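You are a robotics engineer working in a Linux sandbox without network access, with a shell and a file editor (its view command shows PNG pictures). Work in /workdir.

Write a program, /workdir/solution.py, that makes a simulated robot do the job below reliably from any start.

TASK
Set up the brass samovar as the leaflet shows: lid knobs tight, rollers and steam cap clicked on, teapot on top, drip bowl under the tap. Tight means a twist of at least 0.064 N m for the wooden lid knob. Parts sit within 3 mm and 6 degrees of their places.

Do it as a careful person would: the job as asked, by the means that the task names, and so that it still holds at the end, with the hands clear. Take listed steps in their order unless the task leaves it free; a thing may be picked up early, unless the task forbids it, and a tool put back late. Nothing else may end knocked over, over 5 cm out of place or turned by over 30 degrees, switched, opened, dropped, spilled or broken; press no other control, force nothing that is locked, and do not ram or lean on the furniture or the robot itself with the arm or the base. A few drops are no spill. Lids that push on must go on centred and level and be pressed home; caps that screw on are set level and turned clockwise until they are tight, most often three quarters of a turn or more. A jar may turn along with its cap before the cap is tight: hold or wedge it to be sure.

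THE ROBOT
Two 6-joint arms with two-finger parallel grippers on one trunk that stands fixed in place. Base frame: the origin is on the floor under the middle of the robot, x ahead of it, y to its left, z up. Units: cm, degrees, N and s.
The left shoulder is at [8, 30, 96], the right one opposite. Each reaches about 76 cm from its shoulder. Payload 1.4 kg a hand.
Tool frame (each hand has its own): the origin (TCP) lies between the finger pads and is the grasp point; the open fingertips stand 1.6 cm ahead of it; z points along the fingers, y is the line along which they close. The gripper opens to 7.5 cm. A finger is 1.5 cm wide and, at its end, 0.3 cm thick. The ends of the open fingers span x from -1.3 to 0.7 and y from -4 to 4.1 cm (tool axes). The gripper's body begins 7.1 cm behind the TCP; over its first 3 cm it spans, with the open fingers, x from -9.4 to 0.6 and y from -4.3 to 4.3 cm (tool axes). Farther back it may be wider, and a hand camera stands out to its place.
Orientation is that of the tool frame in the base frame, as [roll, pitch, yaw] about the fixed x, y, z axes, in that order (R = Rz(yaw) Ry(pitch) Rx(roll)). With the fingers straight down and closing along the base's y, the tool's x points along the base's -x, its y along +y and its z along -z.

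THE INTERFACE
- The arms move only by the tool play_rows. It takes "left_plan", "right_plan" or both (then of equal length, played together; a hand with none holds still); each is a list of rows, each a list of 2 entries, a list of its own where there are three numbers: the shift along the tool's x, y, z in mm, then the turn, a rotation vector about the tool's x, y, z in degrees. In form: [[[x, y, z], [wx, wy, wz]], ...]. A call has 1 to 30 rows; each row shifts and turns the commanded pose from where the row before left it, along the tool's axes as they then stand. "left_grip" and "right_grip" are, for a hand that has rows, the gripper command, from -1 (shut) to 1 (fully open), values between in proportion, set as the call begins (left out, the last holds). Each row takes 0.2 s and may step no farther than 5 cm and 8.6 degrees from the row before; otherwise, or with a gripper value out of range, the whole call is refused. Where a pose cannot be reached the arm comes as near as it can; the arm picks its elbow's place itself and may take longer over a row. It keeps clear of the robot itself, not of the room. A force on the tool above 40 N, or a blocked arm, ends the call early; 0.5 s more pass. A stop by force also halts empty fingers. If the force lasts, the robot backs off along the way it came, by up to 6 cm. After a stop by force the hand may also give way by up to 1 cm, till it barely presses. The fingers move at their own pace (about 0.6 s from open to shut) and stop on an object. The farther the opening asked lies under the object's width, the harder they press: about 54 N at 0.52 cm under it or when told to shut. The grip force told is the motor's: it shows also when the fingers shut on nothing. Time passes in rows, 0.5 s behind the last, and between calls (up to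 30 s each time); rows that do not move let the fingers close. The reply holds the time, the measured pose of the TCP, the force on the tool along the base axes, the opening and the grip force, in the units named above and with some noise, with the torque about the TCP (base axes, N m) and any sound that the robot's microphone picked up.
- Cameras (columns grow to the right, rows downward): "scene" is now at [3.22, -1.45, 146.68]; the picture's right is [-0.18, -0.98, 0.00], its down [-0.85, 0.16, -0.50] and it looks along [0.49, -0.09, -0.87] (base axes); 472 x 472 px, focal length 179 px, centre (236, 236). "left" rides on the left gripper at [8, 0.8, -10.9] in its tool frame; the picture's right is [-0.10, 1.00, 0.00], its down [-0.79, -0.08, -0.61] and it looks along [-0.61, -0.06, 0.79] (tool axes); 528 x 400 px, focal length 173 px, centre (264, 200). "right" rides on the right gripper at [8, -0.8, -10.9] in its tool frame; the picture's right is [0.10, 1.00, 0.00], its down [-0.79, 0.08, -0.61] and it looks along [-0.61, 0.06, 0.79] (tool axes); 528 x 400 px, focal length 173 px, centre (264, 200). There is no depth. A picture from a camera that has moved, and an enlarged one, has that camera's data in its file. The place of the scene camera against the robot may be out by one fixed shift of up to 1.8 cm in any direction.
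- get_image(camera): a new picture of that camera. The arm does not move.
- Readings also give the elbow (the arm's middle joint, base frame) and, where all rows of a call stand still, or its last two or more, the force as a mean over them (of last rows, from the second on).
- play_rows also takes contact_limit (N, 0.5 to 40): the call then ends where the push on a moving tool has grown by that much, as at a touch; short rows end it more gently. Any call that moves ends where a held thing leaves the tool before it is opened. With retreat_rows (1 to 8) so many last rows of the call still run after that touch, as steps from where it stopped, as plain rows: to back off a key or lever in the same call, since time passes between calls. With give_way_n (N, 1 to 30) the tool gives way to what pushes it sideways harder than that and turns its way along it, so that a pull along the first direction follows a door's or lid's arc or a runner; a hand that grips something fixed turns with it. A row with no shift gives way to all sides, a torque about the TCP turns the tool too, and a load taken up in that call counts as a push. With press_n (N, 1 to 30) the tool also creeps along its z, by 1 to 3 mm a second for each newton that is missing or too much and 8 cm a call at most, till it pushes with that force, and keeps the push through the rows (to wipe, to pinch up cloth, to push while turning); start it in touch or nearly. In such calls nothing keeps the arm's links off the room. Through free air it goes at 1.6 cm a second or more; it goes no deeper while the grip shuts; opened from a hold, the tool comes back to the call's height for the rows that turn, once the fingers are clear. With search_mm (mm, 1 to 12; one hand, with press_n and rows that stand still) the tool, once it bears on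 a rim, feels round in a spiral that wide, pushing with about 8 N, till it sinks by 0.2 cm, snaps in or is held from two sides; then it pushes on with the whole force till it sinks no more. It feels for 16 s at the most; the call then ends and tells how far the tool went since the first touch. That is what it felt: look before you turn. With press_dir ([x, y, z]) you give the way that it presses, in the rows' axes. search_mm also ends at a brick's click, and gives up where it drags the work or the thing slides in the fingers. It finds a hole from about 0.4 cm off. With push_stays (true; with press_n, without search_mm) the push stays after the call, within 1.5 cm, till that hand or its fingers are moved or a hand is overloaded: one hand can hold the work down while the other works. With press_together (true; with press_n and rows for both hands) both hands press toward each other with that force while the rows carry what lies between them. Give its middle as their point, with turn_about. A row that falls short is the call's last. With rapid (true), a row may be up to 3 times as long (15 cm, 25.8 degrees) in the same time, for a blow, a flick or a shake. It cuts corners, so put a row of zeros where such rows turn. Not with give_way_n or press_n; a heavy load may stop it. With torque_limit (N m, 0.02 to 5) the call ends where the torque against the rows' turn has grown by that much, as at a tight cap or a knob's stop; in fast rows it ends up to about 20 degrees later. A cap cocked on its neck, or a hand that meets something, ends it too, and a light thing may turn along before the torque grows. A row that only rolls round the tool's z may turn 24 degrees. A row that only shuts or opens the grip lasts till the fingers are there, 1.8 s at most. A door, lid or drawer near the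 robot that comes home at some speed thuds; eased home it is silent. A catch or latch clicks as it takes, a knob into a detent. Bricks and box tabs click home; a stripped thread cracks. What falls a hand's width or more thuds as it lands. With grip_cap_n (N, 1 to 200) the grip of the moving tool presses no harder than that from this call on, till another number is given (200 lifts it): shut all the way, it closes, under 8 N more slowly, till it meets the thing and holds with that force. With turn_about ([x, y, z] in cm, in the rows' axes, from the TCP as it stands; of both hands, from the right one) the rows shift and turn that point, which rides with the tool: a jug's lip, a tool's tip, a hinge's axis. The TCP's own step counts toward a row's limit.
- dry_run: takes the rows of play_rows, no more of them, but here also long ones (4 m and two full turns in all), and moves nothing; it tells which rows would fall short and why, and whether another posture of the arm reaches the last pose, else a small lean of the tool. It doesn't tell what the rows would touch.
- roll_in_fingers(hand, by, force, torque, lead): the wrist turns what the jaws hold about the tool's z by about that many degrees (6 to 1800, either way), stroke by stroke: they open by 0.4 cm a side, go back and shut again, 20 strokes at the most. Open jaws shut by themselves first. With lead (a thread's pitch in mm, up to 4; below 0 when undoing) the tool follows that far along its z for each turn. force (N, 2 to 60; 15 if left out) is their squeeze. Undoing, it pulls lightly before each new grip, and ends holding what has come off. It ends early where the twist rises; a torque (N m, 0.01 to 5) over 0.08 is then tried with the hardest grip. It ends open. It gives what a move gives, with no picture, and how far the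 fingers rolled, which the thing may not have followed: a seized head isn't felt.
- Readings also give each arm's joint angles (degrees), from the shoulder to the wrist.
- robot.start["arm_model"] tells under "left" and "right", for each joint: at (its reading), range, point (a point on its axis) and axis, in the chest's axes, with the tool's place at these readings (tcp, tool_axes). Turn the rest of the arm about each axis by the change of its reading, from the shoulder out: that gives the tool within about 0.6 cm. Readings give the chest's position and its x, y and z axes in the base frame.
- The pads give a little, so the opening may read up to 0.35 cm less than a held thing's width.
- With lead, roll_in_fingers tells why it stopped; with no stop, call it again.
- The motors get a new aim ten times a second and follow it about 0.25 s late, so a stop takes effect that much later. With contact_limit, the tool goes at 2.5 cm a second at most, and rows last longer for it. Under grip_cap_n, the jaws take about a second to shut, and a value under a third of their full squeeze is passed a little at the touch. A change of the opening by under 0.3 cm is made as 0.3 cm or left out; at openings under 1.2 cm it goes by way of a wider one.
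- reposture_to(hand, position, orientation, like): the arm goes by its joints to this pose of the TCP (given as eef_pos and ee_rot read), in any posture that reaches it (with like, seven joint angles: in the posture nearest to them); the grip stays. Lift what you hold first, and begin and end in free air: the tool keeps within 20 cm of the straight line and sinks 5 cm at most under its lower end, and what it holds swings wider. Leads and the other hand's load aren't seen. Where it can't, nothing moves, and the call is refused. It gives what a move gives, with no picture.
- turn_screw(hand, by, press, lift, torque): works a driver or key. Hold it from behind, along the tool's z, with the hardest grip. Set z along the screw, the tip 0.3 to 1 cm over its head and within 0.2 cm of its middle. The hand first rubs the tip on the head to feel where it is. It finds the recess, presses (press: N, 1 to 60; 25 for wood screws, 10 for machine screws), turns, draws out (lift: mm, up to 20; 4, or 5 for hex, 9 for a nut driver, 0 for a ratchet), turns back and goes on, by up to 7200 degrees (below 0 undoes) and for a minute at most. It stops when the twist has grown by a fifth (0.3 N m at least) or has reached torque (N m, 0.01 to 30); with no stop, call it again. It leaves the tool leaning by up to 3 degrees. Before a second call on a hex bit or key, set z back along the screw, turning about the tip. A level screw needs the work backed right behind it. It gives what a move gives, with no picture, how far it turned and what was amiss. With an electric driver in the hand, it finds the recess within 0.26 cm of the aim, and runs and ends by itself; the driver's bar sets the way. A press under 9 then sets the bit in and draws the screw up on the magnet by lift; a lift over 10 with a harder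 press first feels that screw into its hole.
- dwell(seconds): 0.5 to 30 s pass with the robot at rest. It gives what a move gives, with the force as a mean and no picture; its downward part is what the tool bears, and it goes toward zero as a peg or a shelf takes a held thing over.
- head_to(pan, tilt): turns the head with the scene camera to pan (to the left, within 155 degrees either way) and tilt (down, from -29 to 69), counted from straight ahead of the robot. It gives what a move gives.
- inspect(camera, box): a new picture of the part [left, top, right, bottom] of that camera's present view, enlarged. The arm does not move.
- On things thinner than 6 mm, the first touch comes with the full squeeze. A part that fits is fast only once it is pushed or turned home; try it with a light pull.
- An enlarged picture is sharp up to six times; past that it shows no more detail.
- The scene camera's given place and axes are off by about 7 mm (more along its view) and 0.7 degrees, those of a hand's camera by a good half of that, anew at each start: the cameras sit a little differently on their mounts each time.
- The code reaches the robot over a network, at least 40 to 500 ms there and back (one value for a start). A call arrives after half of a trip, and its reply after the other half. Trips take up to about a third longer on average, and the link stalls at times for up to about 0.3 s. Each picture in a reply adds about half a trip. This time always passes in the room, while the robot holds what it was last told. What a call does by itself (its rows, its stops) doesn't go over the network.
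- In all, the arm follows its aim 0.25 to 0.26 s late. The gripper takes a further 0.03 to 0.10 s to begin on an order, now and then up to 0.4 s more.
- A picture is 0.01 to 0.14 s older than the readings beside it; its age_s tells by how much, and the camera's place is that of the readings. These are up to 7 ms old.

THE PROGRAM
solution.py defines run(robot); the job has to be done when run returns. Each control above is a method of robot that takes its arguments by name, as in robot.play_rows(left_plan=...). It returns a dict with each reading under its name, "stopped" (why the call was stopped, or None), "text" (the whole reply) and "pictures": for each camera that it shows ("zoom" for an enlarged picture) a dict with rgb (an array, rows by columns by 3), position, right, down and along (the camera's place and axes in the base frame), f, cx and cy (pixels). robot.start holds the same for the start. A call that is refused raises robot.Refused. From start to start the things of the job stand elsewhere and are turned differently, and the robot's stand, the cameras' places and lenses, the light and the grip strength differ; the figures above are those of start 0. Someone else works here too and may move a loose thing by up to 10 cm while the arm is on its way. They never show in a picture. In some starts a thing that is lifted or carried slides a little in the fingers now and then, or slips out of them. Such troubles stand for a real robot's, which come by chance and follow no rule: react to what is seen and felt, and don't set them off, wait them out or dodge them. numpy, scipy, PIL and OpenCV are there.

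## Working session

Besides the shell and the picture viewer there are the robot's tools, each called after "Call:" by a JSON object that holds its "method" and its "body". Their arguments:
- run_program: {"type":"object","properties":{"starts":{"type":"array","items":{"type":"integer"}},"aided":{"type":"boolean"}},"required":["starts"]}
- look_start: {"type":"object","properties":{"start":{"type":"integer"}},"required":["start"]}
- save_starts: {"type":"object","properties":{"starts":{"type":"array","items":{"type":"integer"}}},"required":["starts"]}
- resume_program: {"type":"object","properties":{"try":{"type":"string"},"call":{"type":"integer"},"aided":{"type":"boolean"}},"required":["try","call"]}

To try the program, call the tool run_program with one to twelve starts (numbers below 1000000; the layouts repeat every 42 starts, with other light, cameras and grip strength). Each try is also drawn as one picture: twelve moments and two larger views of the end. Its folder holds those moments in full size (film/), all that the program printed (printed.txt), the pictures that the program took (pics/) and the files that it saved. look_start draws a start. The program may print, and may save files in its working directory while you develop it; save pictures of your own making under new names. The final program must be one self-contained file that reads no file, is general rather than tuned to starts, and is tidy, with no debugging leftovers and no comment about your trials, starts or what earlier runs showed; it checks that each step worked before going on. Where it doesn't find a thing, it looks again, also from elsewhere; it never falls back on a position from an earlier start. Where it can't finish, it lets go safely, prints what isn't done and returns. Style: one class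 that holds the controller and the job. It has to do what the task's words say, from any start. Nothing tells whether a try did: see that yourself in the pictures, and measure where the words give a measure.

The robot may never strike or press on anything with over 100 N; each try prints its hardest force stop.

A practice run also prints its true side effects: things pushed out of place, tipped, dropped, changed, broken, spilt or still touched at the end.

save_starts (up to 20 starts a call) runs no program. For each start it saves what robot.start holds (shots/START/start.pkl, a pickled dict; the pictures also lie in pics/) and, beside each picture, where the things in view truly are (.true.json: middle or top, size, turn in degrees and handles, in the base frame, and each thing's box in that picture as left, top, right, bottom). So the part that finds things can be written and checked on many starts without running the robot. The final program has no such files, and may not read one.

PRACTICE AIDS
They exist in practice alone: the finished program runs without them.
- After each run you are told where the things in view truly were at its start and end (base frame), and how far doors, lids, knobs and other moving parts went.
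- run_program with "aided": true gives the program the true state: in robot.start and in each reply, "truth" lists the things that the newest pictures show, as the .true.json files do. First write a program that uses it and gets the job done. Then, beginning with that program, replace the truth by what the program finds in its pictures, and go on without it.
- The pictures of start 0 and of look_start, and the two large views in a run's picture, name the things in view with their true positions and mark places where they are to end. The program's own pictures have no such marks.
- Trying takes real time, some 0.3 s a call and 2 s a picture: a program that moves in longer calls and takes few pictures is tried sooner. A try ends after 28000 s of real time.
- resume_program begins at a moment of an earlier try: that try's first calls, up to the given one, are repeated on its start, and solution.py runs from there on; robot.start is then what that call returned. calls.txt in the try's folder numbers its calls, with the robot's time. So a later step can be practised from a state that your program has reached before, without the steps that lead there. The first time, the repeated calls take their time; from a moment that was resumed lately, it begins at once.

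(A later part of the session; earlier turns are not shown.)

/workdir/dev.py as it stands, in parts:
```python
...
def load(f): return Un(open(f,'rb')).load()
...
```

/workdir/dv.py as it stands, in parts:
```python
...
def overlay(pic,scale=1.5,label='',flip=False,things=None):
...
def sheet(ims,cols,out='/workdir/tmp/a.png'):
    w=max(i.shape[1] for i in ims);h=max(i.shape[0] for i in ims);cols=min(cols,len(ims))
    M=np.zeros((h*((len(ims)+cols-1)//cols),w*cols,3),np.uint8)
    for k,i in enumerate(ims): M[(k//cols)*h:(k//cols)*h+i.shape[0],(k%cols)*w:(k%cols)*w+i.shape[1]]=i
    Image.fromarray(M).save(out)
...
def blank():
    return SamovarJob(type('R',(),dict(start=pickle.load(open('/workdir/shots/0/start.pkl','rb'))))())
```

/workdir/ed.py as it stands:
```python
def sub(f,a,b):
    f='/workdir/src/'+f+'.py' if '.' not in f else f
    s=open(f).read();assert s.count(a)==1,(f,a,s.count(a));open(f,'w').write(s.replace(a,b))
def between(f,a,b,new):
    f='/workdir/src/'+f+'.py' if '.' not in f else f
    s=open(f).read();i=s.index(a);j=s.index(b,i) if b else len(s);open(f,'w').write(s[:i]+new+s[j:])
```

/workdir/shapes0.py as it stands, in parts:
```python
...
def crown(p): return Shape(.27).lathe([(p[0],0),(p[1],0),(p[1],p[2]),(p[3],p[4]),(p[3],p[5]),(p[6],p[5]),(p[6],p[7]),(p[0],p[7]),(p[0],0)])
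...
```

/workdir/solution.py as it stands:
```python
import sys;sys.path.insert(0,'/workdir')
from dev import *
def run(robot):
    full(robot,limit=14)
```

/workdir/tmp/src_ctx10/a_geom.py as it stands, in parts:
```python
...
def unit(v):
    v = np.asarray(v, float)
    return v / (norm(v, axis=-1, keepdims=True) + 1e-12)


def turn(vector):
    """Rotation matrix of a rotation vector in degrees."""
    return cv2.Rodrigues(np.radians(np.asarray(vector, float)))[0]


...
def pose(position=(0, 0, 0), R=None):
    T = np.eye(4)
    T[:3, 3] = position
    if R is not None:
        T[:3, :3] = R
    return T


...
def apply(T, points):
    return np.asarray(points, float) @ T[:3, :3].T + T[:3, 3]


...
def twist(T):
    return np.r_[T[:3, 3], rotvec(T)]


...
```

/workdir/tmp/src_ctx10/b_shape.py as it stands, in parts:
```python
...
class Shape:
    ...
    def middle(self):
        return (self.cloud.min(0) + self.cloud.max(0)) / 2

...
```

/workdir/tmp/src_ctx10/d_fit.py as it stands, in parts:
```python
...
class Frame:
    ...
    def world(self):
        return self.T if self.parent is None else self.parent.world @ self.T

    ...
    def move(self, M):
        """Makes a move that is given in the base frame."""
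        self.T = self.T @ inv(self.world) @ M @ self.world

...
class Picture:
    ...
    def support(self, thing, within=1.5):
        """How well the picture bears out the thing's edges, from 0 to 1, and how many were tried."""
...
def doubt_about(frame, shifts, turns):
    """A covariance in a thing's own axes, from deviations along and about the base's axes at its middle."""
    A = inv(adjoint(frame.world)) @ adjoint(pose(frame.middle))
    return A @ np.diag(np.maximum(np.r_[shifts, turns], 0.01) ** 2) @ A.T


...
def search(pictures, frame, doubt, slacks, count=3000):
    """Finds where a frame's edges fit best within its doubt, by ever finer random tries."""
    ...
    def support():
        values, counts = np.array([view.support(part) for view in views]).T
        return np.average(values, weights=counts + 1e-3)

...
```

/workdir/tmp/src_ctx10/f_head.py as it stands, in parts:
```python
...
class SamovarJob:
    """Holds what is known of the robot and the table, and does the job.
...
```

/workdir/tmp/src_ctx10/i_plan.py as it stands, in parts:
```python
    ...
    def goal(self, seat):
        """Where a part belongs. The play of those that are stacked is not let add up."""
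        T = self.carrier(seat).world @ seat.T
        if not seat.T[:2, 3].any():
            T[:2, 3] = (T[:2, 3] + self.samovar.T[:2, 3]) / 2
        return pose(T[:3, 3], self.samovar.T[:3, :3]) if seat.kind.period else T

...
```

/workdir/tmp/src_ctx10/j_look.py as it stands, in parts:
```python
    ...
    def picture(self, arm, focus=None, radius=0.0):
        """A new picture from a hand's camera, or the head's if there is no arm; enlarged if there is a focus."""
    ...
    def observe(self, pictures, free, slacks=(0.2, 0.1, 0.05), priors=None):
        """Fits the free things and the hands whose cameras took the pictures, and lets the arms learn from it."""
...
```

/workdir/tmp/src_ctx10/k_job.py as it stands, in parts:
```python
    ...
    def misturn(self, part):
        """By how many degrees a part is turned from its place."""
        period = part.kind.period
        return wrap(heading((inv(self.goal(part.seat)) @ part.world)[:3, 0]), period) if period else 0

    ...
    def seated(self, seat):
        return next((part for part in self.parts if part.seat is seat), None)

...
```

```bash
cd /workdir && cat > tev.py <<'E'
"""offline: re-measure seated parts at checkpoints"""
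from dev import *
import re
def cases(runs,tag):
    for d in sorted(x[5:-8] for p in runs for x in glob.glob(f'runs/{p}*/log.txt')):
        L=open(f'runs/{d}/log.txt').read().splitlines();calls={int(l.split()[0]):l.split()[3] for l in open(f'runs/{d}/calls.txt')}
        for i,l in enumerate(L):
            m=re.match(rf'CK (\d+) {tag} t=',l)
            s=m and re.match(rf'\s+\d+ sits {tag} True \[(.*?)\] \[(.*?)\] tilt (\S+) turn (\S+) true \[(.*?)\]',L[i-1])
            if not s: continue
            n=int(m[1]);k=len(s[1].split(','))
            yield d,n,list(range(n-k,n)),np.array(s[5].split(),float)
def setup(d,n,nums):
    J=blank();st,start=load(f'runs/{d}/ck_{n:04d}.pk');J.__dict__.update(st);P=[]
    for c in nums:
        j=json.load(open(f'runs/{d}/pics/{c:03d}_zoom.json'));j['rgb']=np.array(Image.open(f'runs/{d}/pics/{c:03d}_zoom.png').convert('RGB'))
        arm=min([*J.arms,None],key=lambda a:norm((a.camera if a else J.head).world[:3,3]-j['position']))
        J.robot=type('R',(),dict(start=start,get_image=lambda s,camera:dict(pictures={camera:j})))()
        P.append(J.picture(arm))
    return J,P
if __name__=='__main__':
    ims=[]
    for d,n,nums,t in list(cases(['041'],'teapot'))[::5][:4]:
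        J,P=setup(d,n,nums);part=J.seated(SEATS[9])
        ims+=[overlay(p,1.2,f'{d} {n}',p.camera is not J.head,[part,part.parent]) for p in P]
    sheet(ims,3)
E
python3 tev.py
```

```text
Traceback (most recent call last):
  File "/workdir/tev.py", line 24, in <module>
    J,P=setup(d,n,nums);part=J.seated(SEATS[9])
        ~~~~~^^^^^^^^^^
  File "/workdir/tev.py", line 16, in setup
    j=json.load(open(f'runs/{d}/pics/{c:03d}_zoom.json'));j['rgb']=np.array(Image.open(f'runs/{d}/pics/{c:03d}_zoom.png').convert('RGB'))
                ~~~~^^^^^^^^^^^^^^^^^^^^^^^^^^^^^^^^^^^^
FileNotFoundError: [Errno 2] No such file or directory: 'runs/041_start0/pics/1063_zoom.json'
```

View /workdir/tmp/a.png

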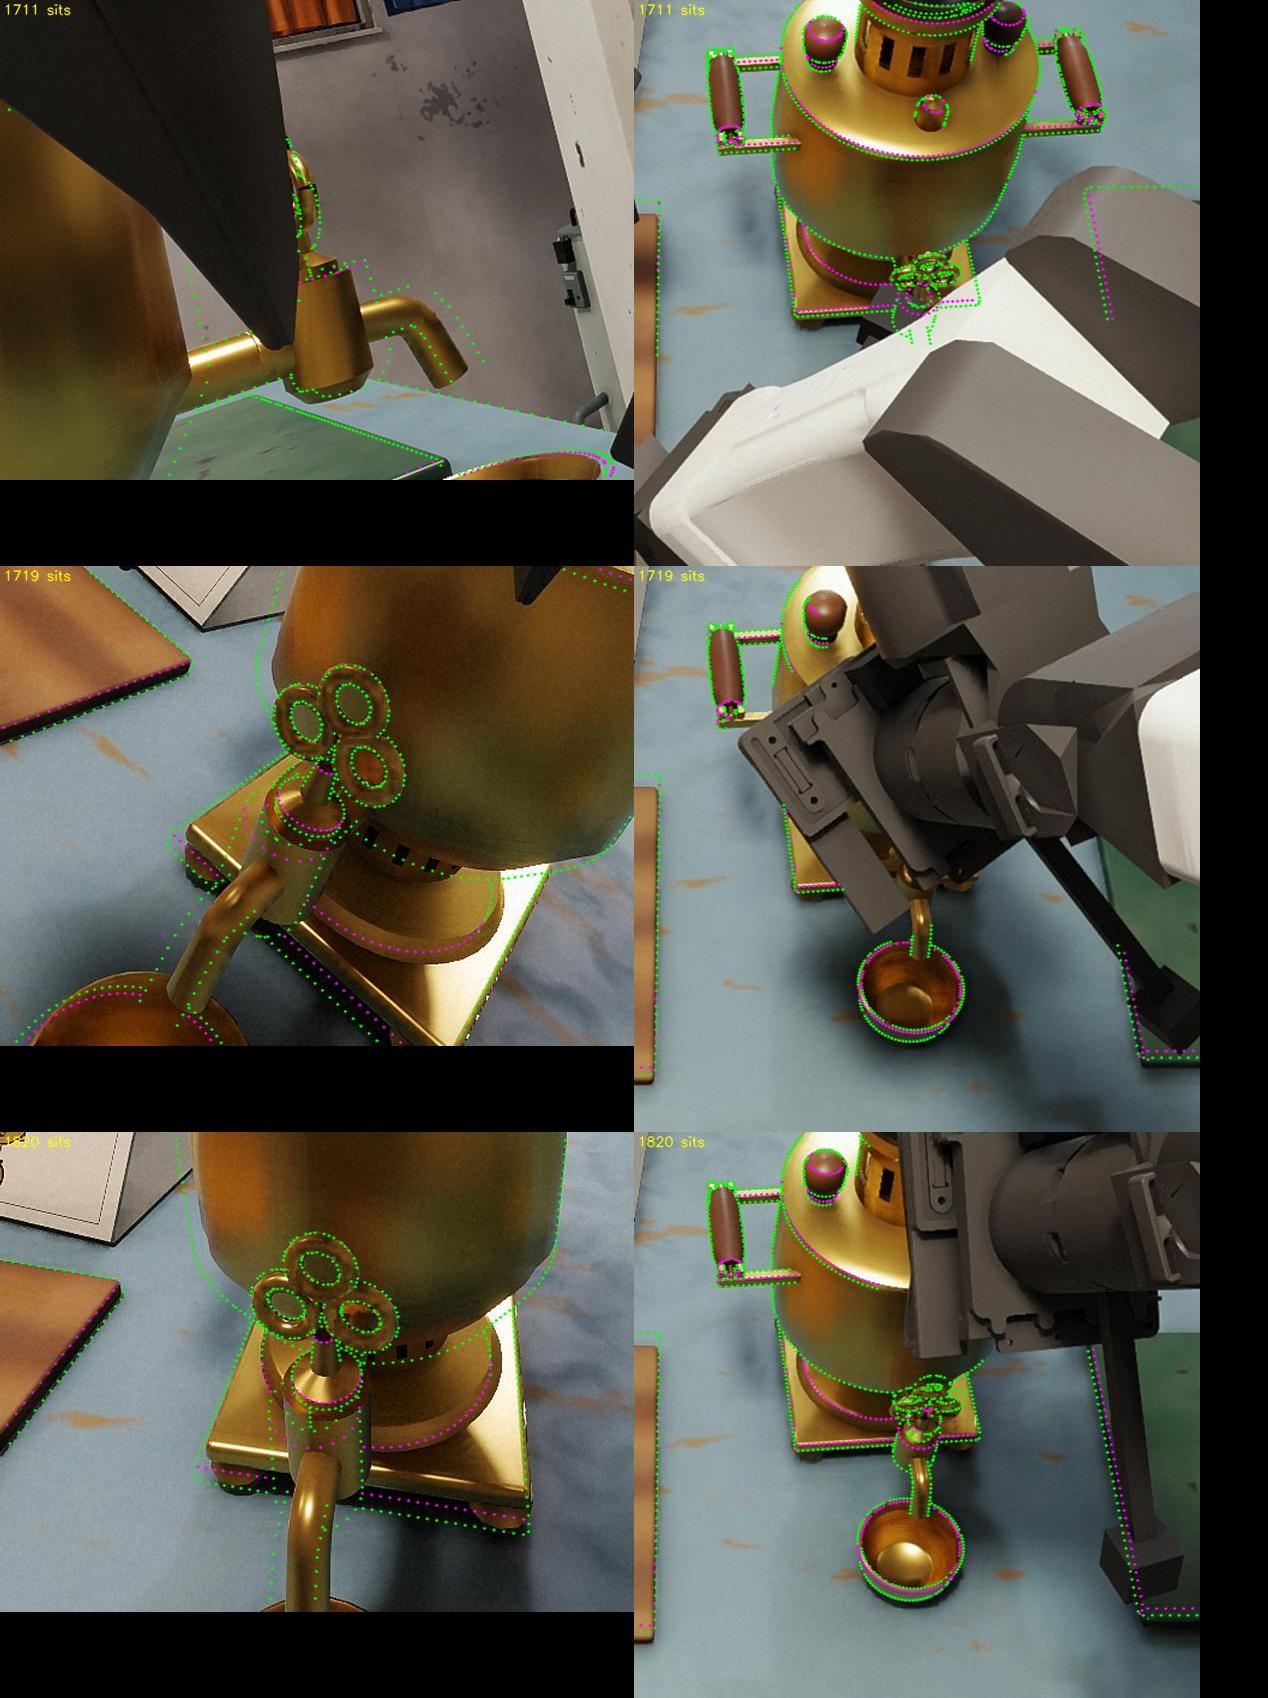

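```bash
cd /workdir && ls runs/041_start0/pics | grep png | sort -n | awk -F_ '$1>1000' | tr '\n' ' '; echo; ls runs/041_start0/pics | grep -c png; sed -n 1055,1066p runs/041_start0/calls.txt
```

```text
1003_zoom.png 1004_zoom.png 1005_zoom.png 1006_zoom.png 1013_right.png 1014_zoom.png 1015_zoom.png 1017_right.png 1018_zoom.png 1020_zoom.png 1028_zoom.png 1031_right.png 1032_zoom.png 1035_left.png 1036_zoom.png 1037_zoom.png 1040_zoom.png 1041_zoom.png 1046_zoom.png 1047_zoom.png 1051_zoom.png 1052_zoom.png 1054_zoom.png 1055_zoom.png 1059_zoom.png 1060_zoom.png 1061_zoom.png 1062_zoom.png 1064_zoom.png 1065_zoom.png 1066_zoom.png 1067_zoom.png 1068_zoom.png 1069_zoom.png 1070_zoom.png 1077_right.png 1078_zoom.png 1079_zoom.png 1082_right.png 1083_zoom.png 1085_zoom.png 1089_zoom.png 1092_right.png 1093_zoom.png 1096_left.png 1097_zoom.png 1098_zoom.png 1101_zoom.png 1102_zoom.png 1107_zoom.png 1108_zoom.png 1116_zoom.png 1117_zoom.png 1119_zoom.png 1120_zoom.png 1124_zoom.png 1125_zoom.png 1126_zoom.png 1127_zoom.png 1134_right.png 1135_zoom.png 1136_zoom.png 1139_right.png 1140_zoom.png 1142_zoom.png 1149_zoom.png 1152_right.png 1153_zoom.png 1156_left.png 1157_zoom.png 1158_zoom.png 1160_zoom.png 1161_zoom.png 1165_zoom.png 1166_zoom.png 1168_zoom.png 1169_zoom.png 1173_zoom.png 1174_zoom.png 1178_zoom.png 1179_zoom.png 1180_zoom.png 1181_zoom.png 1183_zoom.png 1184_zoom.png 1185_zoom.png 1186_zoom.png 1193_right.png 1194_zoom.png 1195_zoom.png 1197_right.png 1198_zoom.png 1200_zoom.png 1208_zoom.png 1212_right.png 1213_zoom.png 1216_left.png 1217_zoom.png 1218_zoom.png 1221_zoom.png 1222_zoom.png 1225_zoom.png 1226_zoom.png 1232_zoom.png 1233_zoom.png 1238_zoom.png 1239_zoom.png 1243_zoom.png 1244_zoom.png 1245_zoom.png 1246_zoom.png 1248_zoom.png 1249_zoom.png 1250_zoom.png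 1251_zoom.png 1258_right.png 1259_zoom.png 1260_zoom.png 1261_zoom.png 1263_zoom.png 1264_zoom.png 1265_zoom.png 
506
1055 1969.6 s play_rows
1056 1969.8 s inspect
1057 1970.4 s inspect
1058 1972.9 s play_rows
1059 1974.3 s play_rows
1060 1978.0 s play_rows
1061 1978.3 s inspect
1062 1978.8 s inspect
1063 1979.1 s inspect
1064 1979.5 s inspect
1065 1981.8 s dwell
1066 1988.6 s play_rows
```

```bash
cd /workdir && python3 - <<'E'
from ed import *
s=open('tev.py').read()
s=s.replace("""    for c in nums:
        j=json.load(open(f'runs/{d}/pics/{c:03d}_zoom.json'));j['rgb']=np.array(Image.open(f'runs/{d}/pics/{c:03d}_zoom.png').convert('RGB'))""","""    cs=[int(l.split()[0]) for l in open(f'runs/{d}/calls.txt') if l.split()[3] in('inspect','get_image')]
    fs=sorted(glob.glob(f'runs/{d}/pics/*.png'),key=lambda f:int(os.path.basename(f).split('_')[0]));F=dict(zip(cs[::-1],fs[::-1]))
    for c in nums:
        j=json.load(open(F[c][:-3]+'json'));j['rgb']=np.array(Image.open(F[c]).convert('RGB'))""")
open('tev.py','w').write(s)
E
python3 tev.py
```

```text
(no output)
```

View /workdir/tmp/a.png

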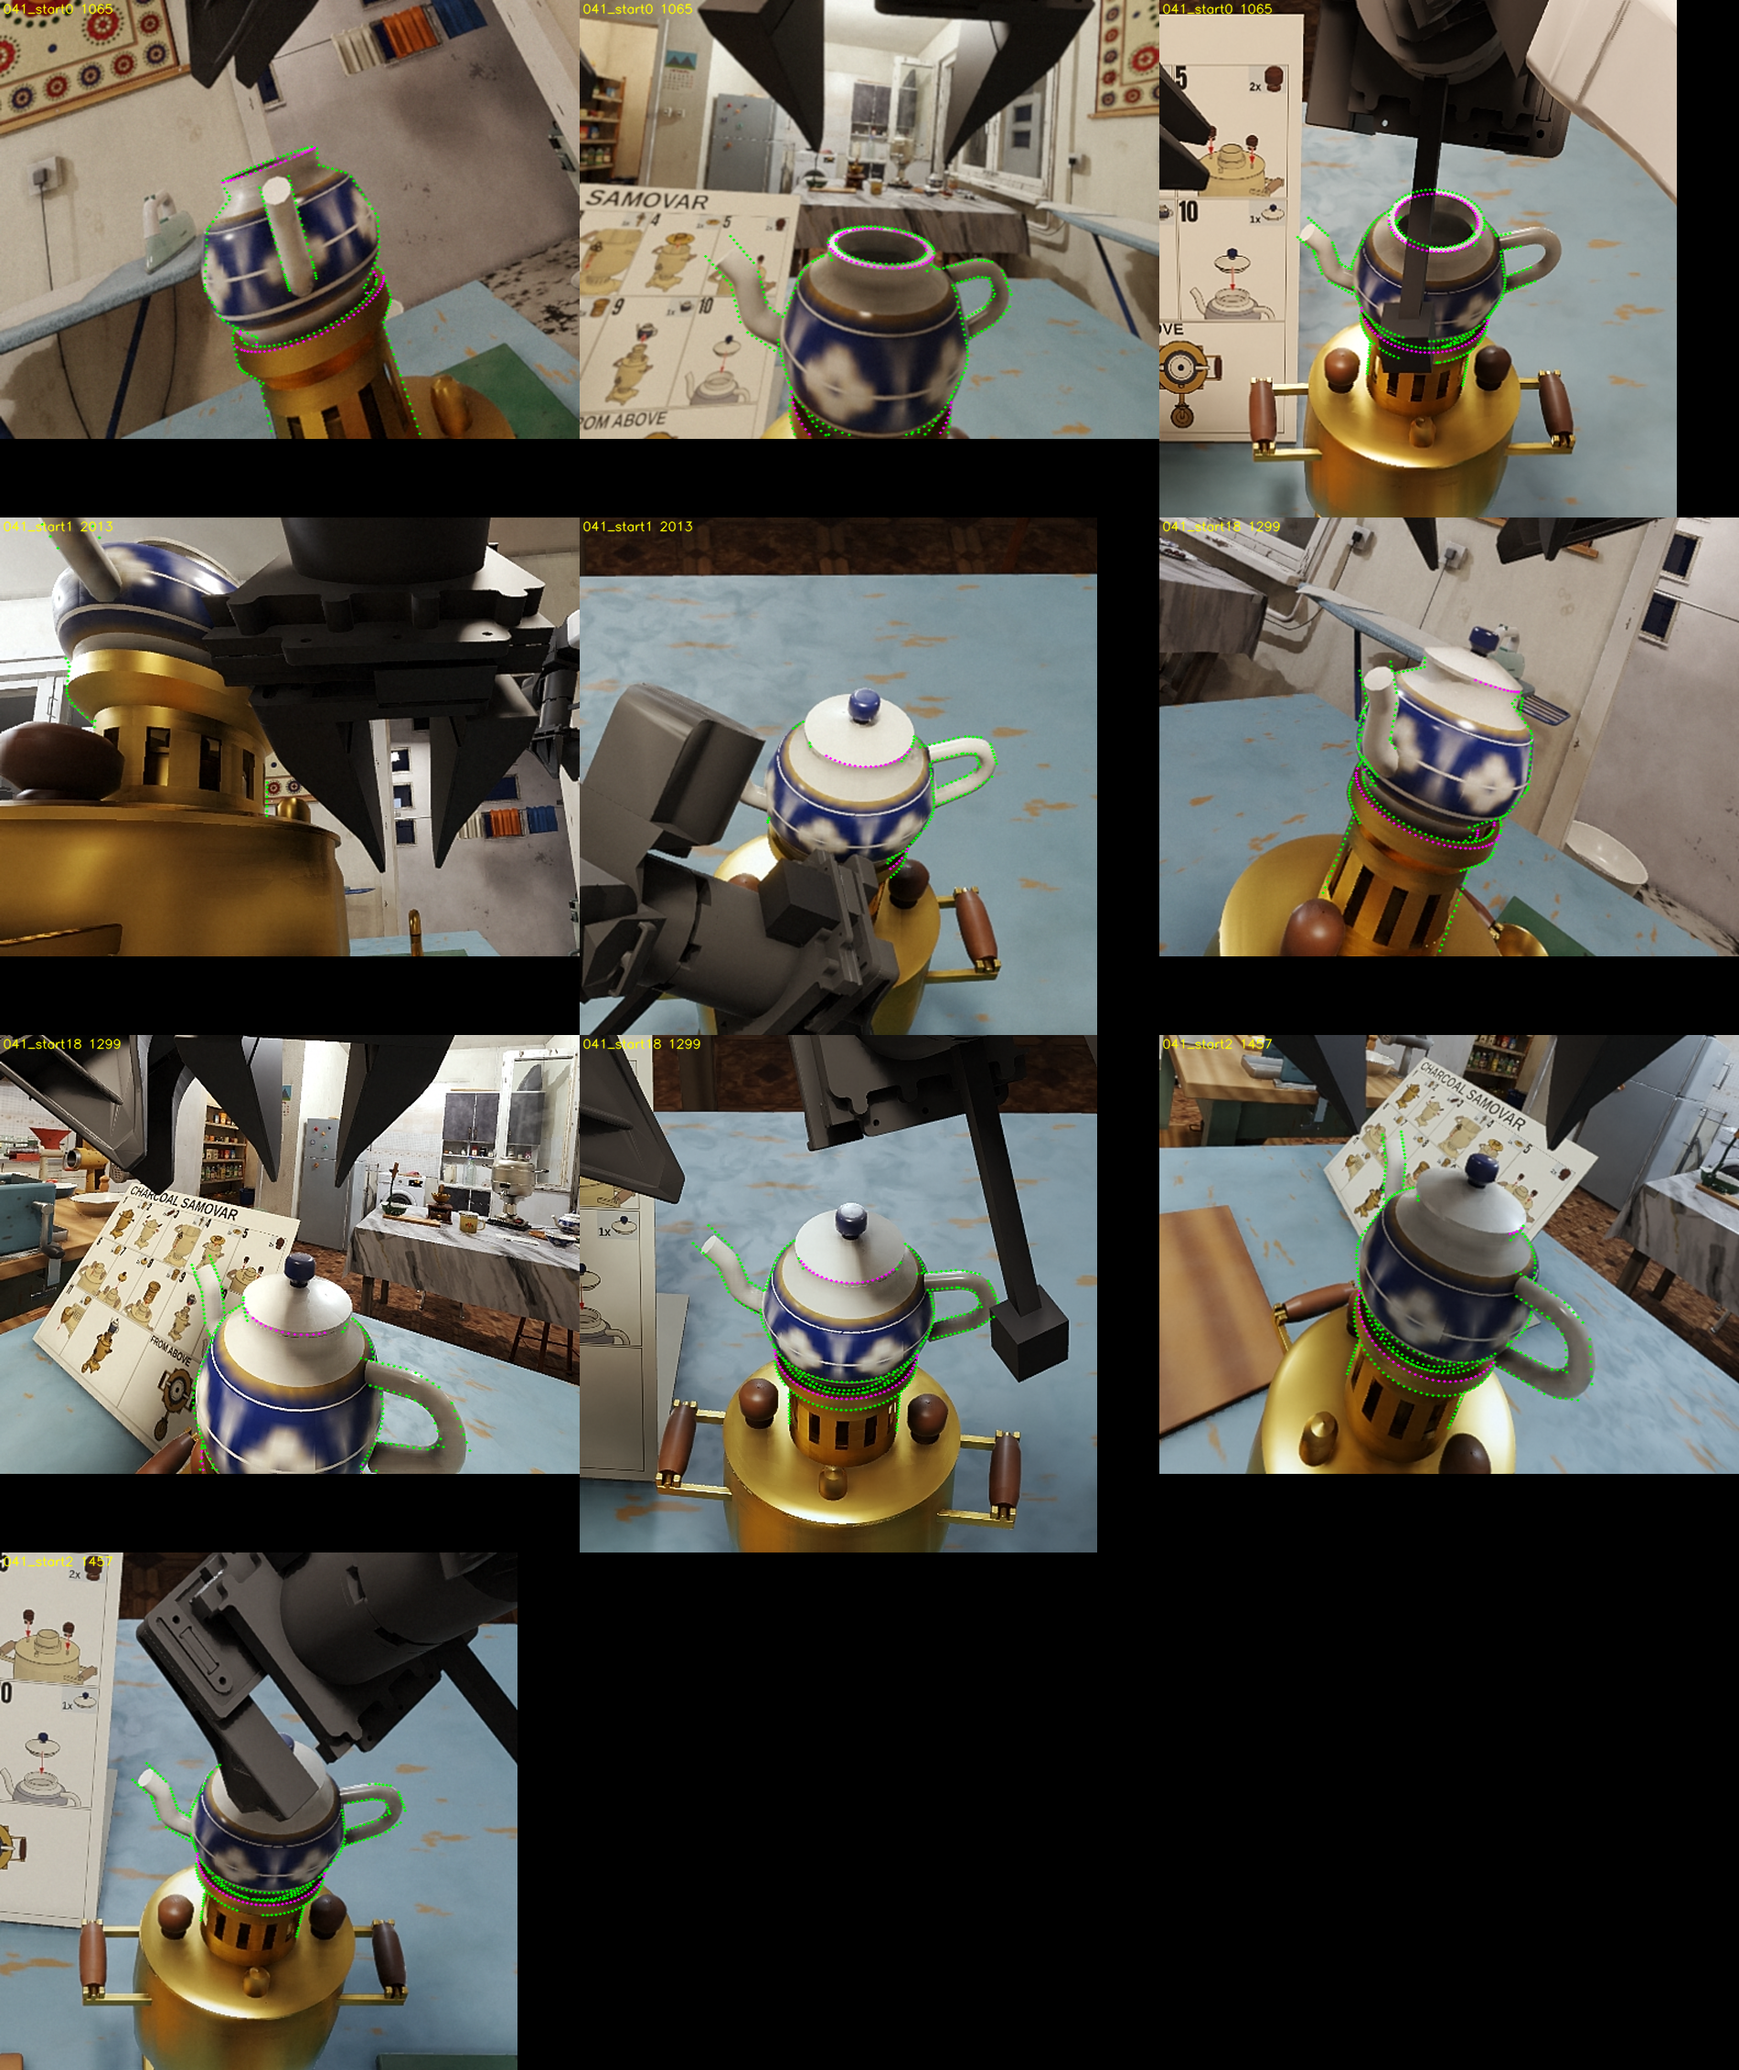

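```bash
cd /workdir && cat > tev2.py <<'E'
from tev import *
def flat(J,part,seat,z=0):
    g=J.goal(seat);T=part.world;R=g[:3,:3]@turn(Z*J.misturn(part)) if part.kind.period else g[:3,:3]
    m=apply(T,Z*part.shape.middle[2]);part.move(pose([m[0],m[1],J.samovar.T[2,3]+z],J.samovar.T[:3,:3]@turn(Z*J.misturn(part)))@inv(T))
res={}
Z0=16.6+1.15+5.34
for d,n,nums,t in cases(['040','041'],'teapot'):
    out=[]
    for v in('asis','con','conhead','concrown','conall'):
        try: J,P=setup(d,n,nums)
        except Exception as e: print(d,n,repr(e)[:80]);break
        part=J.seated(SEATS[9]);crown=part.parent;lid=crown.parent
        covers=J.covers(part)
        if v!='asis':
            free={}
            if v in('concrown','conall'):
                W=part.world;flat(J,crown,SEATS[8],16.6+1.15);part.move(W@inv(part.world));free[crown]=doubt_about(crown,[.07,.07,.02],[.1,.1,.1])
            flat(J,part,SEATS[9],Z0)
            free[part]=doubt_about(part,[.2,.2,.02],[.1,.1,3])
            for c in covers: free[c]=doubt_about(c,[.1,.1,.05],[.5,.5,.1])
            if v=='conall':
                for p in P: p.screens+=covers;p.things=[x for x in p.things if x not in covers]
            SamovarJob.observe(J,P[-1:] if v=='conhead' else P,free)
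        e=apply(inv(J.samovar.T),apply(part.world,Z*3.5))-t;res.setdefault(v,[]).append(np.r_[e,len(covers)]);out.append(e[:2])
    print(d,n,t[:2],*out,P[-1].support(part)[1])
for v,e in res.items():
    e=np.array(e);print(v,'bare',e[e[:,3]==0].mean(0)[:3],e[e[:,3]==0].std(0)[:3],'covered',e[e[:,3]==1].mean(0)[:3],e[e[:,3]==1].std(0)[:3])
E
OMP_NUM_THREADS=1 python3 tev2.py 2>&1 | tail -48
```

```text
040_start15 1047 [-0.2   0.07] [0.11 0.04] [0.09 0.04] [0.02 0.03] [0.11 0.03] [0.11 0.03] 323
040_start15 1233 [-0.1   0.07] [0.04 0.05] [0.24 0.02] [0.24 0.02] [0.24 0.02] [0.24 0.02] 64
040_start15 1308 [-0.1   0.07] [0.06 0.07] [0.07 0.04] [0.06 0.08] [0.1  0.04] [0.11 0.04] 219
040_start16 881 [-0.1   0.26] [0.08 0.04] [0.03 0.05] [-0.16  0.06] [0.07 0.03] [0.07 0.03] 342
040_start16 939 [-0.1   0.26] [ 0.07 -0.01] [0.06 0.04] [0.01 0.06] [0.07 0.02] [0.07 0.02] 221
040_start16 1014 [-0.1   0.26] [0.01 0.02] [0.03 0.06] [-0.04  0.12] [0.06 0.06] [0.06 0.07] 165
040_start19 1120 [0.   0.08] [-0.02  0.06] [-0.03  0.04] [-0.09  0.04] [-0.02  0.04] [-0.02  0.04] 341
040_start19 1176 [0.   0.08] [-0.01  0.04] [-0.01  0.01] [-0.03  0.01] [-0.01  0.01] [-0.01  0.  ] 251
040_start19 1261 [0.   0.08] [-0.02  0.  ] [-0.02  0.  ] [-0.03  0.03] [-0.02  0.  ] [-0.02  0.  ] 215
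040_start6 954 [ 0.1  -0.08] [-0.09  0.2 ] [-0.1   0.17] [-0.1   0.22] [-0.09  0.17] [-0.09  0.17] 348
040_start6 1004 [0.2  0.03] [-0.15  0.04] [-0.2   0.05] [-0.13  0.06] [-0.21  0.06] [-0.22  0.06] 251
040_start6 1065 [0.2  0.03] [-0.09  0.07] [-0.09  0.09] [-0.09  0.09] [-0.1   0.08] [-0.1   0.09] 249
040_start7 1296 [ 0.1  -0.16] [-0.03  0.06] [-0.05  0.05] [-0.09  0.05] [-0.04  0.05] [-0.04  0.05] 338
040_start7 1357 [-0.   -0.06] [-0.05 -0.05] [-0.03 -0.04] [-0.   -0.04] [-0.02 -0.05] [-0.02 -0.05] 229
040_start7 1411 [-0.   -0.06] [ 0.02 -0.08] [-0.02 -0.03] [-0.02 -0.03] [ 0.01 -0.05] [-0.01 -0.04] 229
041_start0 1065 [0.1  0.08] [-0.04  0.04] [-0.06  0.03] [-0.16  0.07] [-0.05  0.02] [-0.05  0.02] 278
041_start0 1123 [0.1  0.08] [-0.11  0.06] [-0.1   0.03] [-0.11  0.05] [-0.1   0.03] [-0.1   0.03] 229
041_start0 1196 [0.1  0.08] [-0.19  0.03] [-0.13  0.04] [-0.11  0.06] [-0.13  0.03] [-0.13  0.03] 200
041_start1 1587 [-0.01 -0.24] [-0.17  0.05] [-0.21  0.01] [-0.25  0.04] [-0.19  0.  ] [-0.19  0.  ] 327
041_start1 1651 [ 0.09 -0.24] [0.03 0.08] [-0.01  0.05] [-0.18  0.1 ] [0.02 0.05] [0.01 0.05] 225
041_start1 2013 [ 0.09 -0.24] [-0.01 -0.02] [-0.11 -0.03] [-0.    0.02] [-0.08 -0.03] [-0.1  -0.04] 136
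041_start11 1647 [ 0.  -0.1] [-0.06 -0.  ] [-0.12 -0.03] [-0.16  0.03] [-0.1  -0.06] [-0.1  -0.06] 178
041_start11 1703 [ 0.11 -0.01] [-0.05 -0.01] [-0.11 -0.03] [-0.14  0.02] [-0.09 -0.04] [-0.09 -0.04] 214
041_start11 1774 [ 0.11 -0.01] [-0.11  0.02] [-0.1   0.03] [-0.06  0.05] [-0.09  0.04] [-0.09  0.04] 198
041_start18 1241 [ 0.16 -0.27] [-0.22  0.01] [-0.23 -0.  ] [-0.29 -0.01] [-0.22 -0.  ] [-0.22 -0.  ] 331
041_start18 1299 [ 0.25 -0.16] [-0.1  0.1] [-0.11  0.05] [-0.19  0.05] [-0.12  0.06] [-0.12  0.05] 244
041_start18 1375 [ 0.25 -0.16] [-0.35  0.02] [-0.23 -0.  ] [-0.23  0.03] [-0.21 -0.01] [-0.21 -0.02] 236
041_start2 1258 [ 0.2  -0.16] [-0.09  0.14] [-0.12  0.12] [-0.23  0.15] [-0.1   0.13] [-0.1   0.13] 259
041_start2 1303 [ 0.2  -0.16] [-0.08  0.2 ] [-0.13  0.15] [-0.19  0.13] [-0.12  0.14] [-0.12  0.14] 214
041_start2 1381 [ 0.2  -0.16] [-0.2   0.19] [-0.22  0.17] [-0.22  0.17] [-0.18  0.17] [-0.19  0.17] 92
041_start2 1457 [ 0.2  -0.16] [-0.22  0.14] [-0.19  0.14] [-0.2   0.15] [-0.18  0.15] [-0.18  0.15] 194
041_start3 1072 [ 0.2  -0.14] [-0.07  0.13] [-0.09  0.1 ] [-0.16  0.1 ] [-0.08  0.11] [-0.08  0.11] 340
041_start3 1138 [ 0.2  -0.07] [-0.1 -0. ] [-0.07  0.02] [-0.03  0.02] [-0.07  0.02] [-0.07  0.02] 93
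041_start3 1232 [ 0.2  -0.07] [-0.14  0.1 ] [-0.27  0.1 ] [-0.27  0.1 ] [-0.27  0.1 ] [-0.27  0.1 ] 81
041_start4 998 [-0.09 -0.13] [0.26 0.07] [0.28 0.06] [0.24 0.05] [0.28 0.06] [0.28 0.06] 12
041_start4 1052 [ 0.01 -0.02] [0.03 0.04] [0.05 0.04] [0.17 0.05] [0.05 0.03] [0.04 0.03] 203
041_start5 1107 [ 0.11 -0.04] [ 0.02 -0.03] [-0.01 -0.07] [-0.1  -0.07] [ 0.01 -0.08] [ 0.01 -0.08] 139
041_start5 1156 [0.11 0.06] [-0.   -0.05] [-0.04 -0.09] [-0.04 -0.12] [-0.03 -0.09] [-0.04 -0.09] 254
041_start5 1263 [0.11 0.06] [ 0.08 -0.06] [ 0.08 -0.1 ] [ 0.08 -0.1 ] [ 0.09 -0.1 ] [ 0.09 -0.1 ] 254
asis bare [-0.02  0.06 -0.03] [0.12 0.06 0.04] covered [-0.06  0.04  0.06] [0.1  0.07 0.06]
con bare [-0.05  0.04  0.02] [0.13 0.06 0.02] covered [-0.06  0.03  0.08] [0.11 0.06 0.02]
conhead bare [-0.12  0.06  0.09] [0.13 0.07 0.  ] covered [-0.07  0.05  0.09] [0.12 0.07 0.  ]
concrown bare [-0.03  0.04 -0.01] [0.13 0.07 0.03] covered [-0.05  0.03  0.07] [0.11 0.07 0.03]
conall bare [-0.03  0.04 -0.01] [0.13 0.07 0.03] covered [-0.06  0.03  0.07] [0.12 0.07 0.03]
```

```bash
cd /workdir && cat > tev3.py <<'E'
from tev import *
def flat(J,part,z):
    T=part.world;m=apply(T,Z*part.shape.middle[2]);part.move(pose([m[0],m[1],J.samovar.T[2,3]+z],J.samovar.T[:3,:3]@turn(Z*J.misturn(part)))@inv(T))
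Z0=16.6+1.15+5.34;res={};ims=[]
for d,n,nums,t in cases(['040','041'],'teapot'):
    gi=[int(l.split()[0]) for l in open(f'runs/{d}/calls.txt') if l.split()[3]=='get_image' and int(l.split()[0])<n]
    out=[]
    for v in('sam','boards'):
        try: J,P=setup(d,n,nums+gi[-1:])
        except Exception: break
        part=J.seated(SEATS[9]);W=P[-1]
        if not J.covers(part) or J.seated(SEATS[11]) or len(nums)<3: break
        arm=[a for a in J.arms if a.camera is W.camera][0];zoom=[p for p in P[:-1] if p.camera is W.camera]
        cov=J.covers(part)[0];cov.T=cov.T  
        W.screens+=[x for x in W.things];W.things=[J.samovar]+(J.fixtures[1:4] if v=='boards' else [])
        W.screens.remove(cov)
        fit([W],{arm.hand:[.3,.3,.3,.7,.7,.7]},(.3,.2,.1))
        flat(J,part,Z0)
        W.things+=[part]
        for z in zoom: z.screens+=z.things;z.things=[J.samovar,part]
        fit([W]+zoom,{arm.hand:[.3,.3,.3,.7,.7,.7],part:doubt_about(part,[.3,.3,.05],[.1,.1,3])},(.2,.1,.05))
        e=apply(inv(J.samovar.T),apply(part.world,Z*3.5))-t
        ray=unit(apply(inv(J.samovar.T),W.camera.world[:3,3])*[1,1,0]);ac=np.cross(ray,Z);ac*=np.sign(ac[0])
        res.setdefault(v,[]).append(e@ac);out+=[e[:2],round(e@ac,2)]
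        if v=='sam' and len(ims)<6: ims.append(overlay(W,1.2,d,True))
    if out: print(d,n,t[:2],'ray',ray[:2],*out)
for v,e in res.items(): print(v,np.mean(e),np.std(e))
sheet(ims,3)
E
OMP_NUM_THREADS=1 python3 tev3.py 2>&1 | tail -48
```

```text
040_start16 939 [-0.1   0.26] ray [-0.46  0.89] [0.06 0.13] 0.11 [-0.06  0.37] 0.12
040_start19 1176 [0.   0.08] ray [-0.62 -0.78] [-0.04 -0.13] 0.05 [ 0.17 -0.22] 0.27
040_start6 1004 [0.2  0.03] ray [-0.32  0.95] [0.13 0.22] 0.19 [-0.07  0.17] -0.01
040_start7 1357 [-0.   -0.06] ray [-0.71 -0.71] [-0.1  -0.14] 0.03 [-0.01 -0.14] 0.09
041_start0 1123 [0.1  0.08] ray [-0.34  0.94] [-0.17  0.15] -0.11 [-0.05  0.11] -0.01
041_start1 1651 [ 0.09 -0.24] ray [-0.38  0.93] [0.1  0.06] 0.11 [ 0.32 -0.05] 0.27
041_start11 1703 [ 0.11 -0.01] ray [-0.27  0.96] [ 0.56 -0.04] 0.53 [0.23 0.31] 0.31
041_start18 1299 [ 0.25 -0.16] ray [-0.44  0.9 ] [-0.08 -0.04] -0.09 [-0.02  0.28] 0.1
041_start2 1303 [ 0.2  -0.16] ray [-0.48  0.88] [0.04 0.01] 0.04 [-0.02  0.11] 0.04
041_start3 1138 [ 0.2  -0.07] ray [-0.91 -0.41] [-0.17  0.03] -0.1 [-0.06  0.02] -0.04
041_start4 1052 [ 0.01 -0.02] ray [-0.64  0.77] [0.17 0.28] 0.31 [-0.23  0.15] -0.08
041_start5 1156 [0.11 0.06] ray [-0.46  0.89] [-0.12  0.08] -0.07 [-0.14  0.22] -0.03
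sam 0.0847719610965158 0.18094071337246834
boards 0.08595843013567128 0.12820889721887885
```

View /workdir/tmp/a.png

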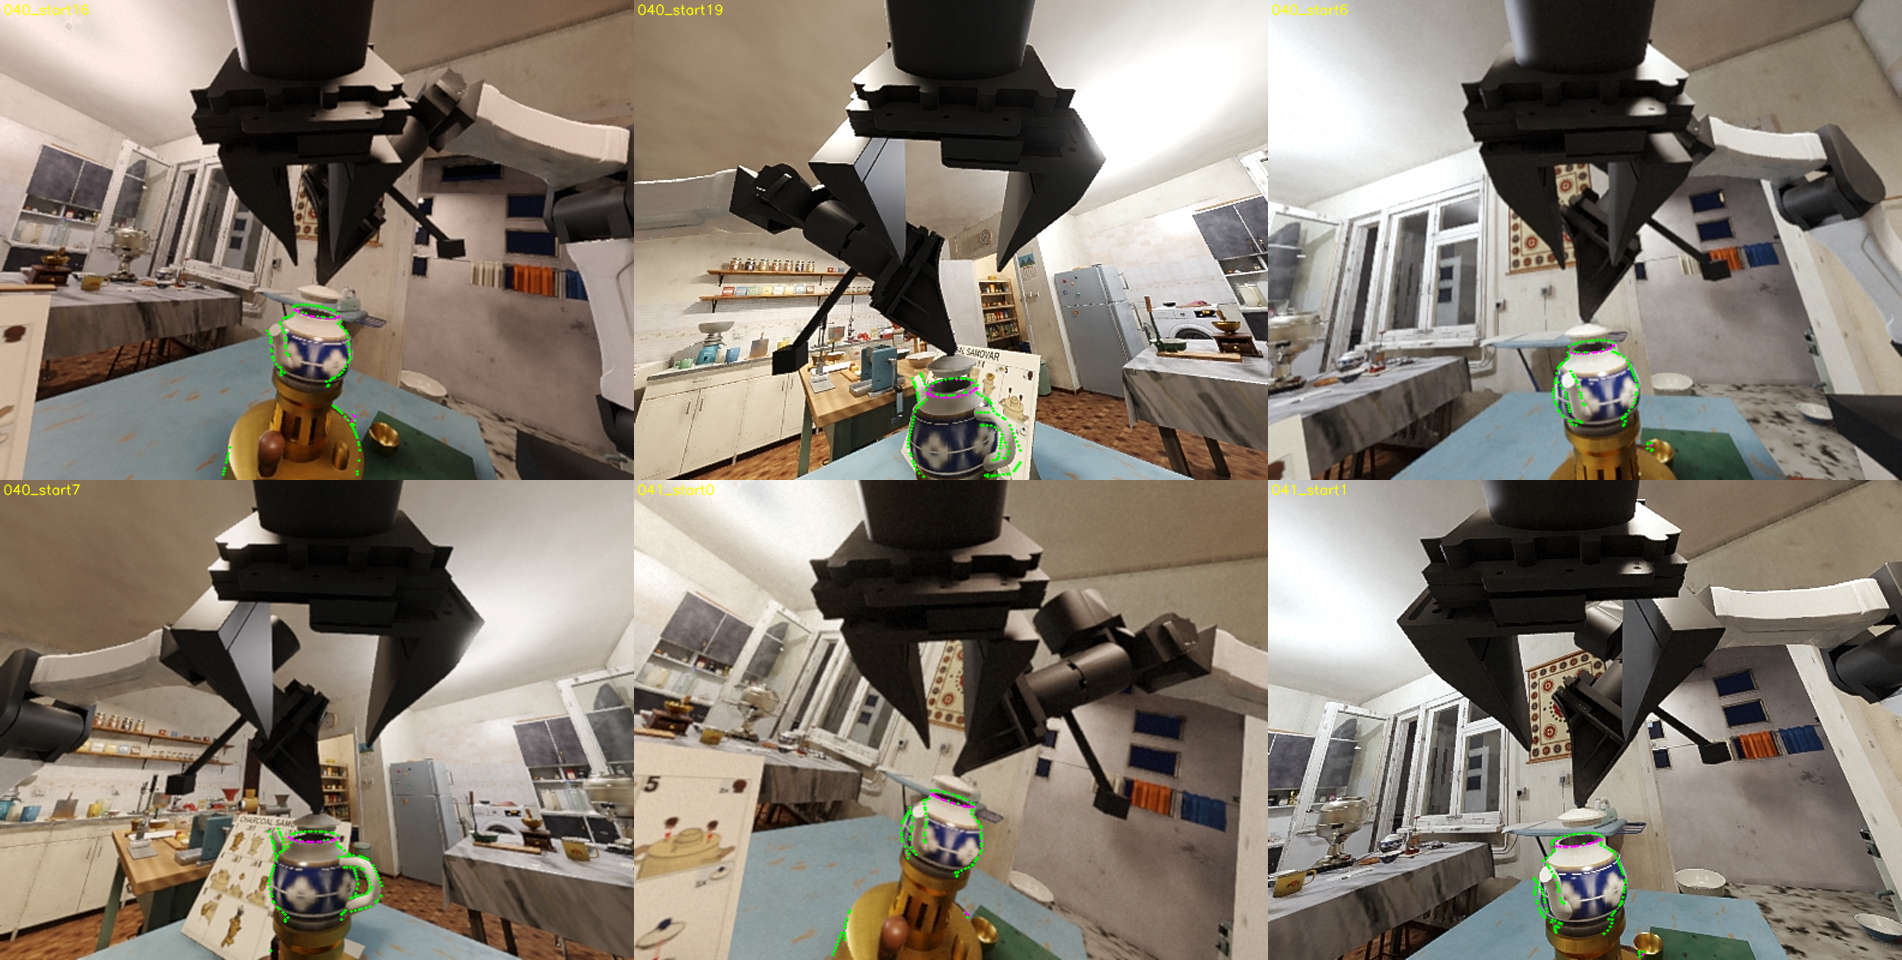

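```bash
cd /workdir && cat > tev4.py <<'E'
from tev import *
def flat(J,part,z):
    T=part.world;m=apply(T,Z*part.shape.middle[2]);part.move(pose([m[0],m[1],J.samovar.T[2,3]+z],J.samovar.T[:3,:3]@turn(Z*J.misturn(part)))@inv(T))
Z0=16.6+1.15+5.34;res={};ims=[]
for d,n,nums,t in cases(['040','041'],'teapot'):
    out=[]
    for v in('drifted','first'):
        try: J,P=setup(d,n,[nums[0]-1,nums[-1]])
        except Exception: break
        st,_=load(sorted(glob.glob(f'runs/{d}/ck_*.pk'))[0]);dr=twist(inv(st['head'].T)@J.head.T)
        if v=='first': J.head.T=st['head'].T
        part=J.seated(SEATS[9]);S,H=P
        if H.support(part)[1]<180: break
        S.things,S.screens=[J.samovar],S.screens+J.parts
        search([S],J.samovar,[.4,.4,0,0,0,1],(.3,.3,.15),600)
        fit([S],{J.samovar:[.5,.5,0,0,0,1]},(.15,.1,.06,.06))
        flat(J,part,Z0);H.screens+=H.things;H.things=[part]
        fit([H],{part:doubt_about(part,[.3,.3,.001],[.01,.01,3])},(.2,.1,.05))
        e=apply(inv(J.samovar.T),apply(part.world,Z*3.5))-t
        res.setdefault(v,[]).append(e);out+=[e[:2]]
    if out: print(d,n,t[:2],*out,'drift',dr,S.support(J.samovar)[1])
for v,e in res.items(): print(v,np.mean(e,0),np.std(e,0))
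E
OMP_NUM_THREADS=1 python3 tev4.py 2>&1 | tail -48
```

```text
040_start15 1047 [-0.2   0.07] [-0.01  0.04] [-0.17  0.02] drift [ 0.05 -0.58 -0.19 -0.29 -0.02 -0.09] 536
040_start15 1308 [-0.1   0.07] [-0.    0.07] [-0.11  0.05] drift [ 0.02 -0.44 -0.17 -0.21 -0.01 -0.09] 541
040_start16 881 [-0.1   0.26] [-0.16  0.06] [-0.14  0.04] drift [-0.14  0.06  0.04  0.07  0.09  0.03] 512
040_start16 939 [-0.1   0.26] [-0.    0.05] [0.02 0.04] drift [-0.13  0.06  0.02  0.07  0.06  0.05] 516
040_start19 1120 [0.   0.08] [-0.11  0.04] [-0.15  0.07] drift [ 0.16 -0.13 -0.08 -0.07 -0.09  0.01] 467
040_start19 1176 [0.   0.08] [-0.04  0.02] [-0.07  0.04] drift [ 0.17 -0.1  -0.08 -0.04 -0.08 -0.  ] 466
040_start19 1261 [0.   0.08] [-0.04  0.04] [-0.08  0.06] drift [ 0.2  -0.1  -0.1  -0.05 -0.1  -0.03] 470
040_start6 954 [ 0.1  -0.08] [-0.13  0.2 ] [-0.18  0.14] drift [-0.3  -0.07 -0.1  -0.07  0.16 -0.12] 530
040_start6 1004 [0.2  0.03] [-0.15  0.06] [-0.19  0.03] drift [-0.29 -0.1  -0.13 -0.07  0.12 -0.08] 529
040_start6 1065 [0.2  0.03] [-0.12  0.09] [-0.15  0.07] drift [-0.29 -0.04 -0.15 -0.08  0.16 -0.06] 301
040_start7 1296 [ 0.1  -0.16] [-0.1   0.04] [-0.18  0.12] drift [-0.02 -0.42 -0.04 -0.14  0.    0.34] 486
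040_start7 1357 [-0.   -0.06] [-0.01 -0.03] [-0.07  0.01] drift [-0.05 -0.42 -0.01 -0.14  0.02  0.32] 479
040_start7 1411 [-0.   -0.06] [-0.07 -0.04] [-0.09  0.01] drift [-0.06 -0.41  0.   -0.14  0.03  0.32] 192
041_start0 1065 [0.1  0.08] [-0.19  0.06] [-0.25  0.04] drift [-0.06 -0.25 -0.03 -0.12  0.04 -0.07] 470
041_start0 1123 [0.1  0.08] [-0.15  0.04] [-0.2   0.03] drift [-0.06 -0.23 -0.06 -0.07  0.   -0.07] 464
041_start0 1196 [0.1  0.08] [-0.15  0.05] [-0.21  0.04] drift [-0.06 -0.27 -0.1  -0.1  -0.01 -0.08] 470
041_start1 1587 [-0.01 -0.24] [-0.16  0.03] [-0.23  0.07] drift [ 0.24 -0.15 -0.14 -0.28 -0.15  0.02] 501
041_start1 1651 [ 0.09 -0.24] [-0.08  0.1 ] [-0.17  0.1 ] drift [ 0.19 -0.09 -0.24 -0.33 -0.1  -0.01] 501
041_start11 1703 [ 0.11 -0.01] [-0.14  0.02] [-0.2   0.06] drift [ 0.29 -0.2  -0.14 -0.12 -0.18  0.06] 509
041_start11 1774 [ 0.11 -0.01] [-0.05  0.04] [-0.11  0.06] drift [ 0.28 -0.22 -0.13 -0.13 -0.17  0.06] 510
041_start18 1241 [ 0.16 -0.27] [-0.29 -0.01] [-0.28  0.05] drift [ 0.43  0.04  0.02  0.05 -0.26 -0.1 ] 519
041_start18 1299 [ 0.25 -0.16] [-0.19  0.06] [-0.18  0.09] drift [ 0.42  0.1  -0.01  0.09 -0.24 -0.12] 522
041_start18 1375 [ 0.25 -0.16] [-0.23 -0.01] [-0.21  0.04] drift [ 0.41  0.13 -0.    0.09 -0.26 -0.04] 523
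041_start2 1258 [ 0.2  -0.16] [-0.23  0.16] [-0.27  0.19] drift [ 0.07 -0.11 -0.09 -0.04 -0.04  0.03] 487
041_start2 1303 [ 0.2  -0.16] [-0.21  0.12] [-0.23  0.13] drift [ 0.04 -0.1  -0.08 -0.04 -0.03 -0.01] 487
041_start2 1457 [ 0.2  -0.16] [-0.2   0.14] [-0.23  0.14] drift [ 0.02 -0.05 -0.1  -0.02 -0.02 -0.03] 488
041_start3 1072 [ 0.2  -0.14] [-0.16  0.1 ] [-0.1   0.05] drift [-0.32  0.14  0.04  0.15  0.24  0.05] 420
041_start4 1052 [ 0.01 -0.02] [0.14 0.07] [0.07 0.04] drift [-0.25 -0.46  0.06 -0.26  0.17  0.06] 560
041_start5 1156 [0.11 0.06] [-0.02 -0.13] [-0.1  0. ] drift [ 0.64 -0.41 -0.19 -0.28 -0.41  0.31] 549
041_start5 1263 [0.11 0.06] [ 0.03 -0.08] [-0.01  0.04] drift [ 0.65 -0.31 -0.21 -0.18 -0.36  0.28] 307
drifted [-0.11  0.05  0.09] [0.09 0.07 0.  ]
first [-0.15  0.06  0.09] [0.08 0.04 0.  ]
```

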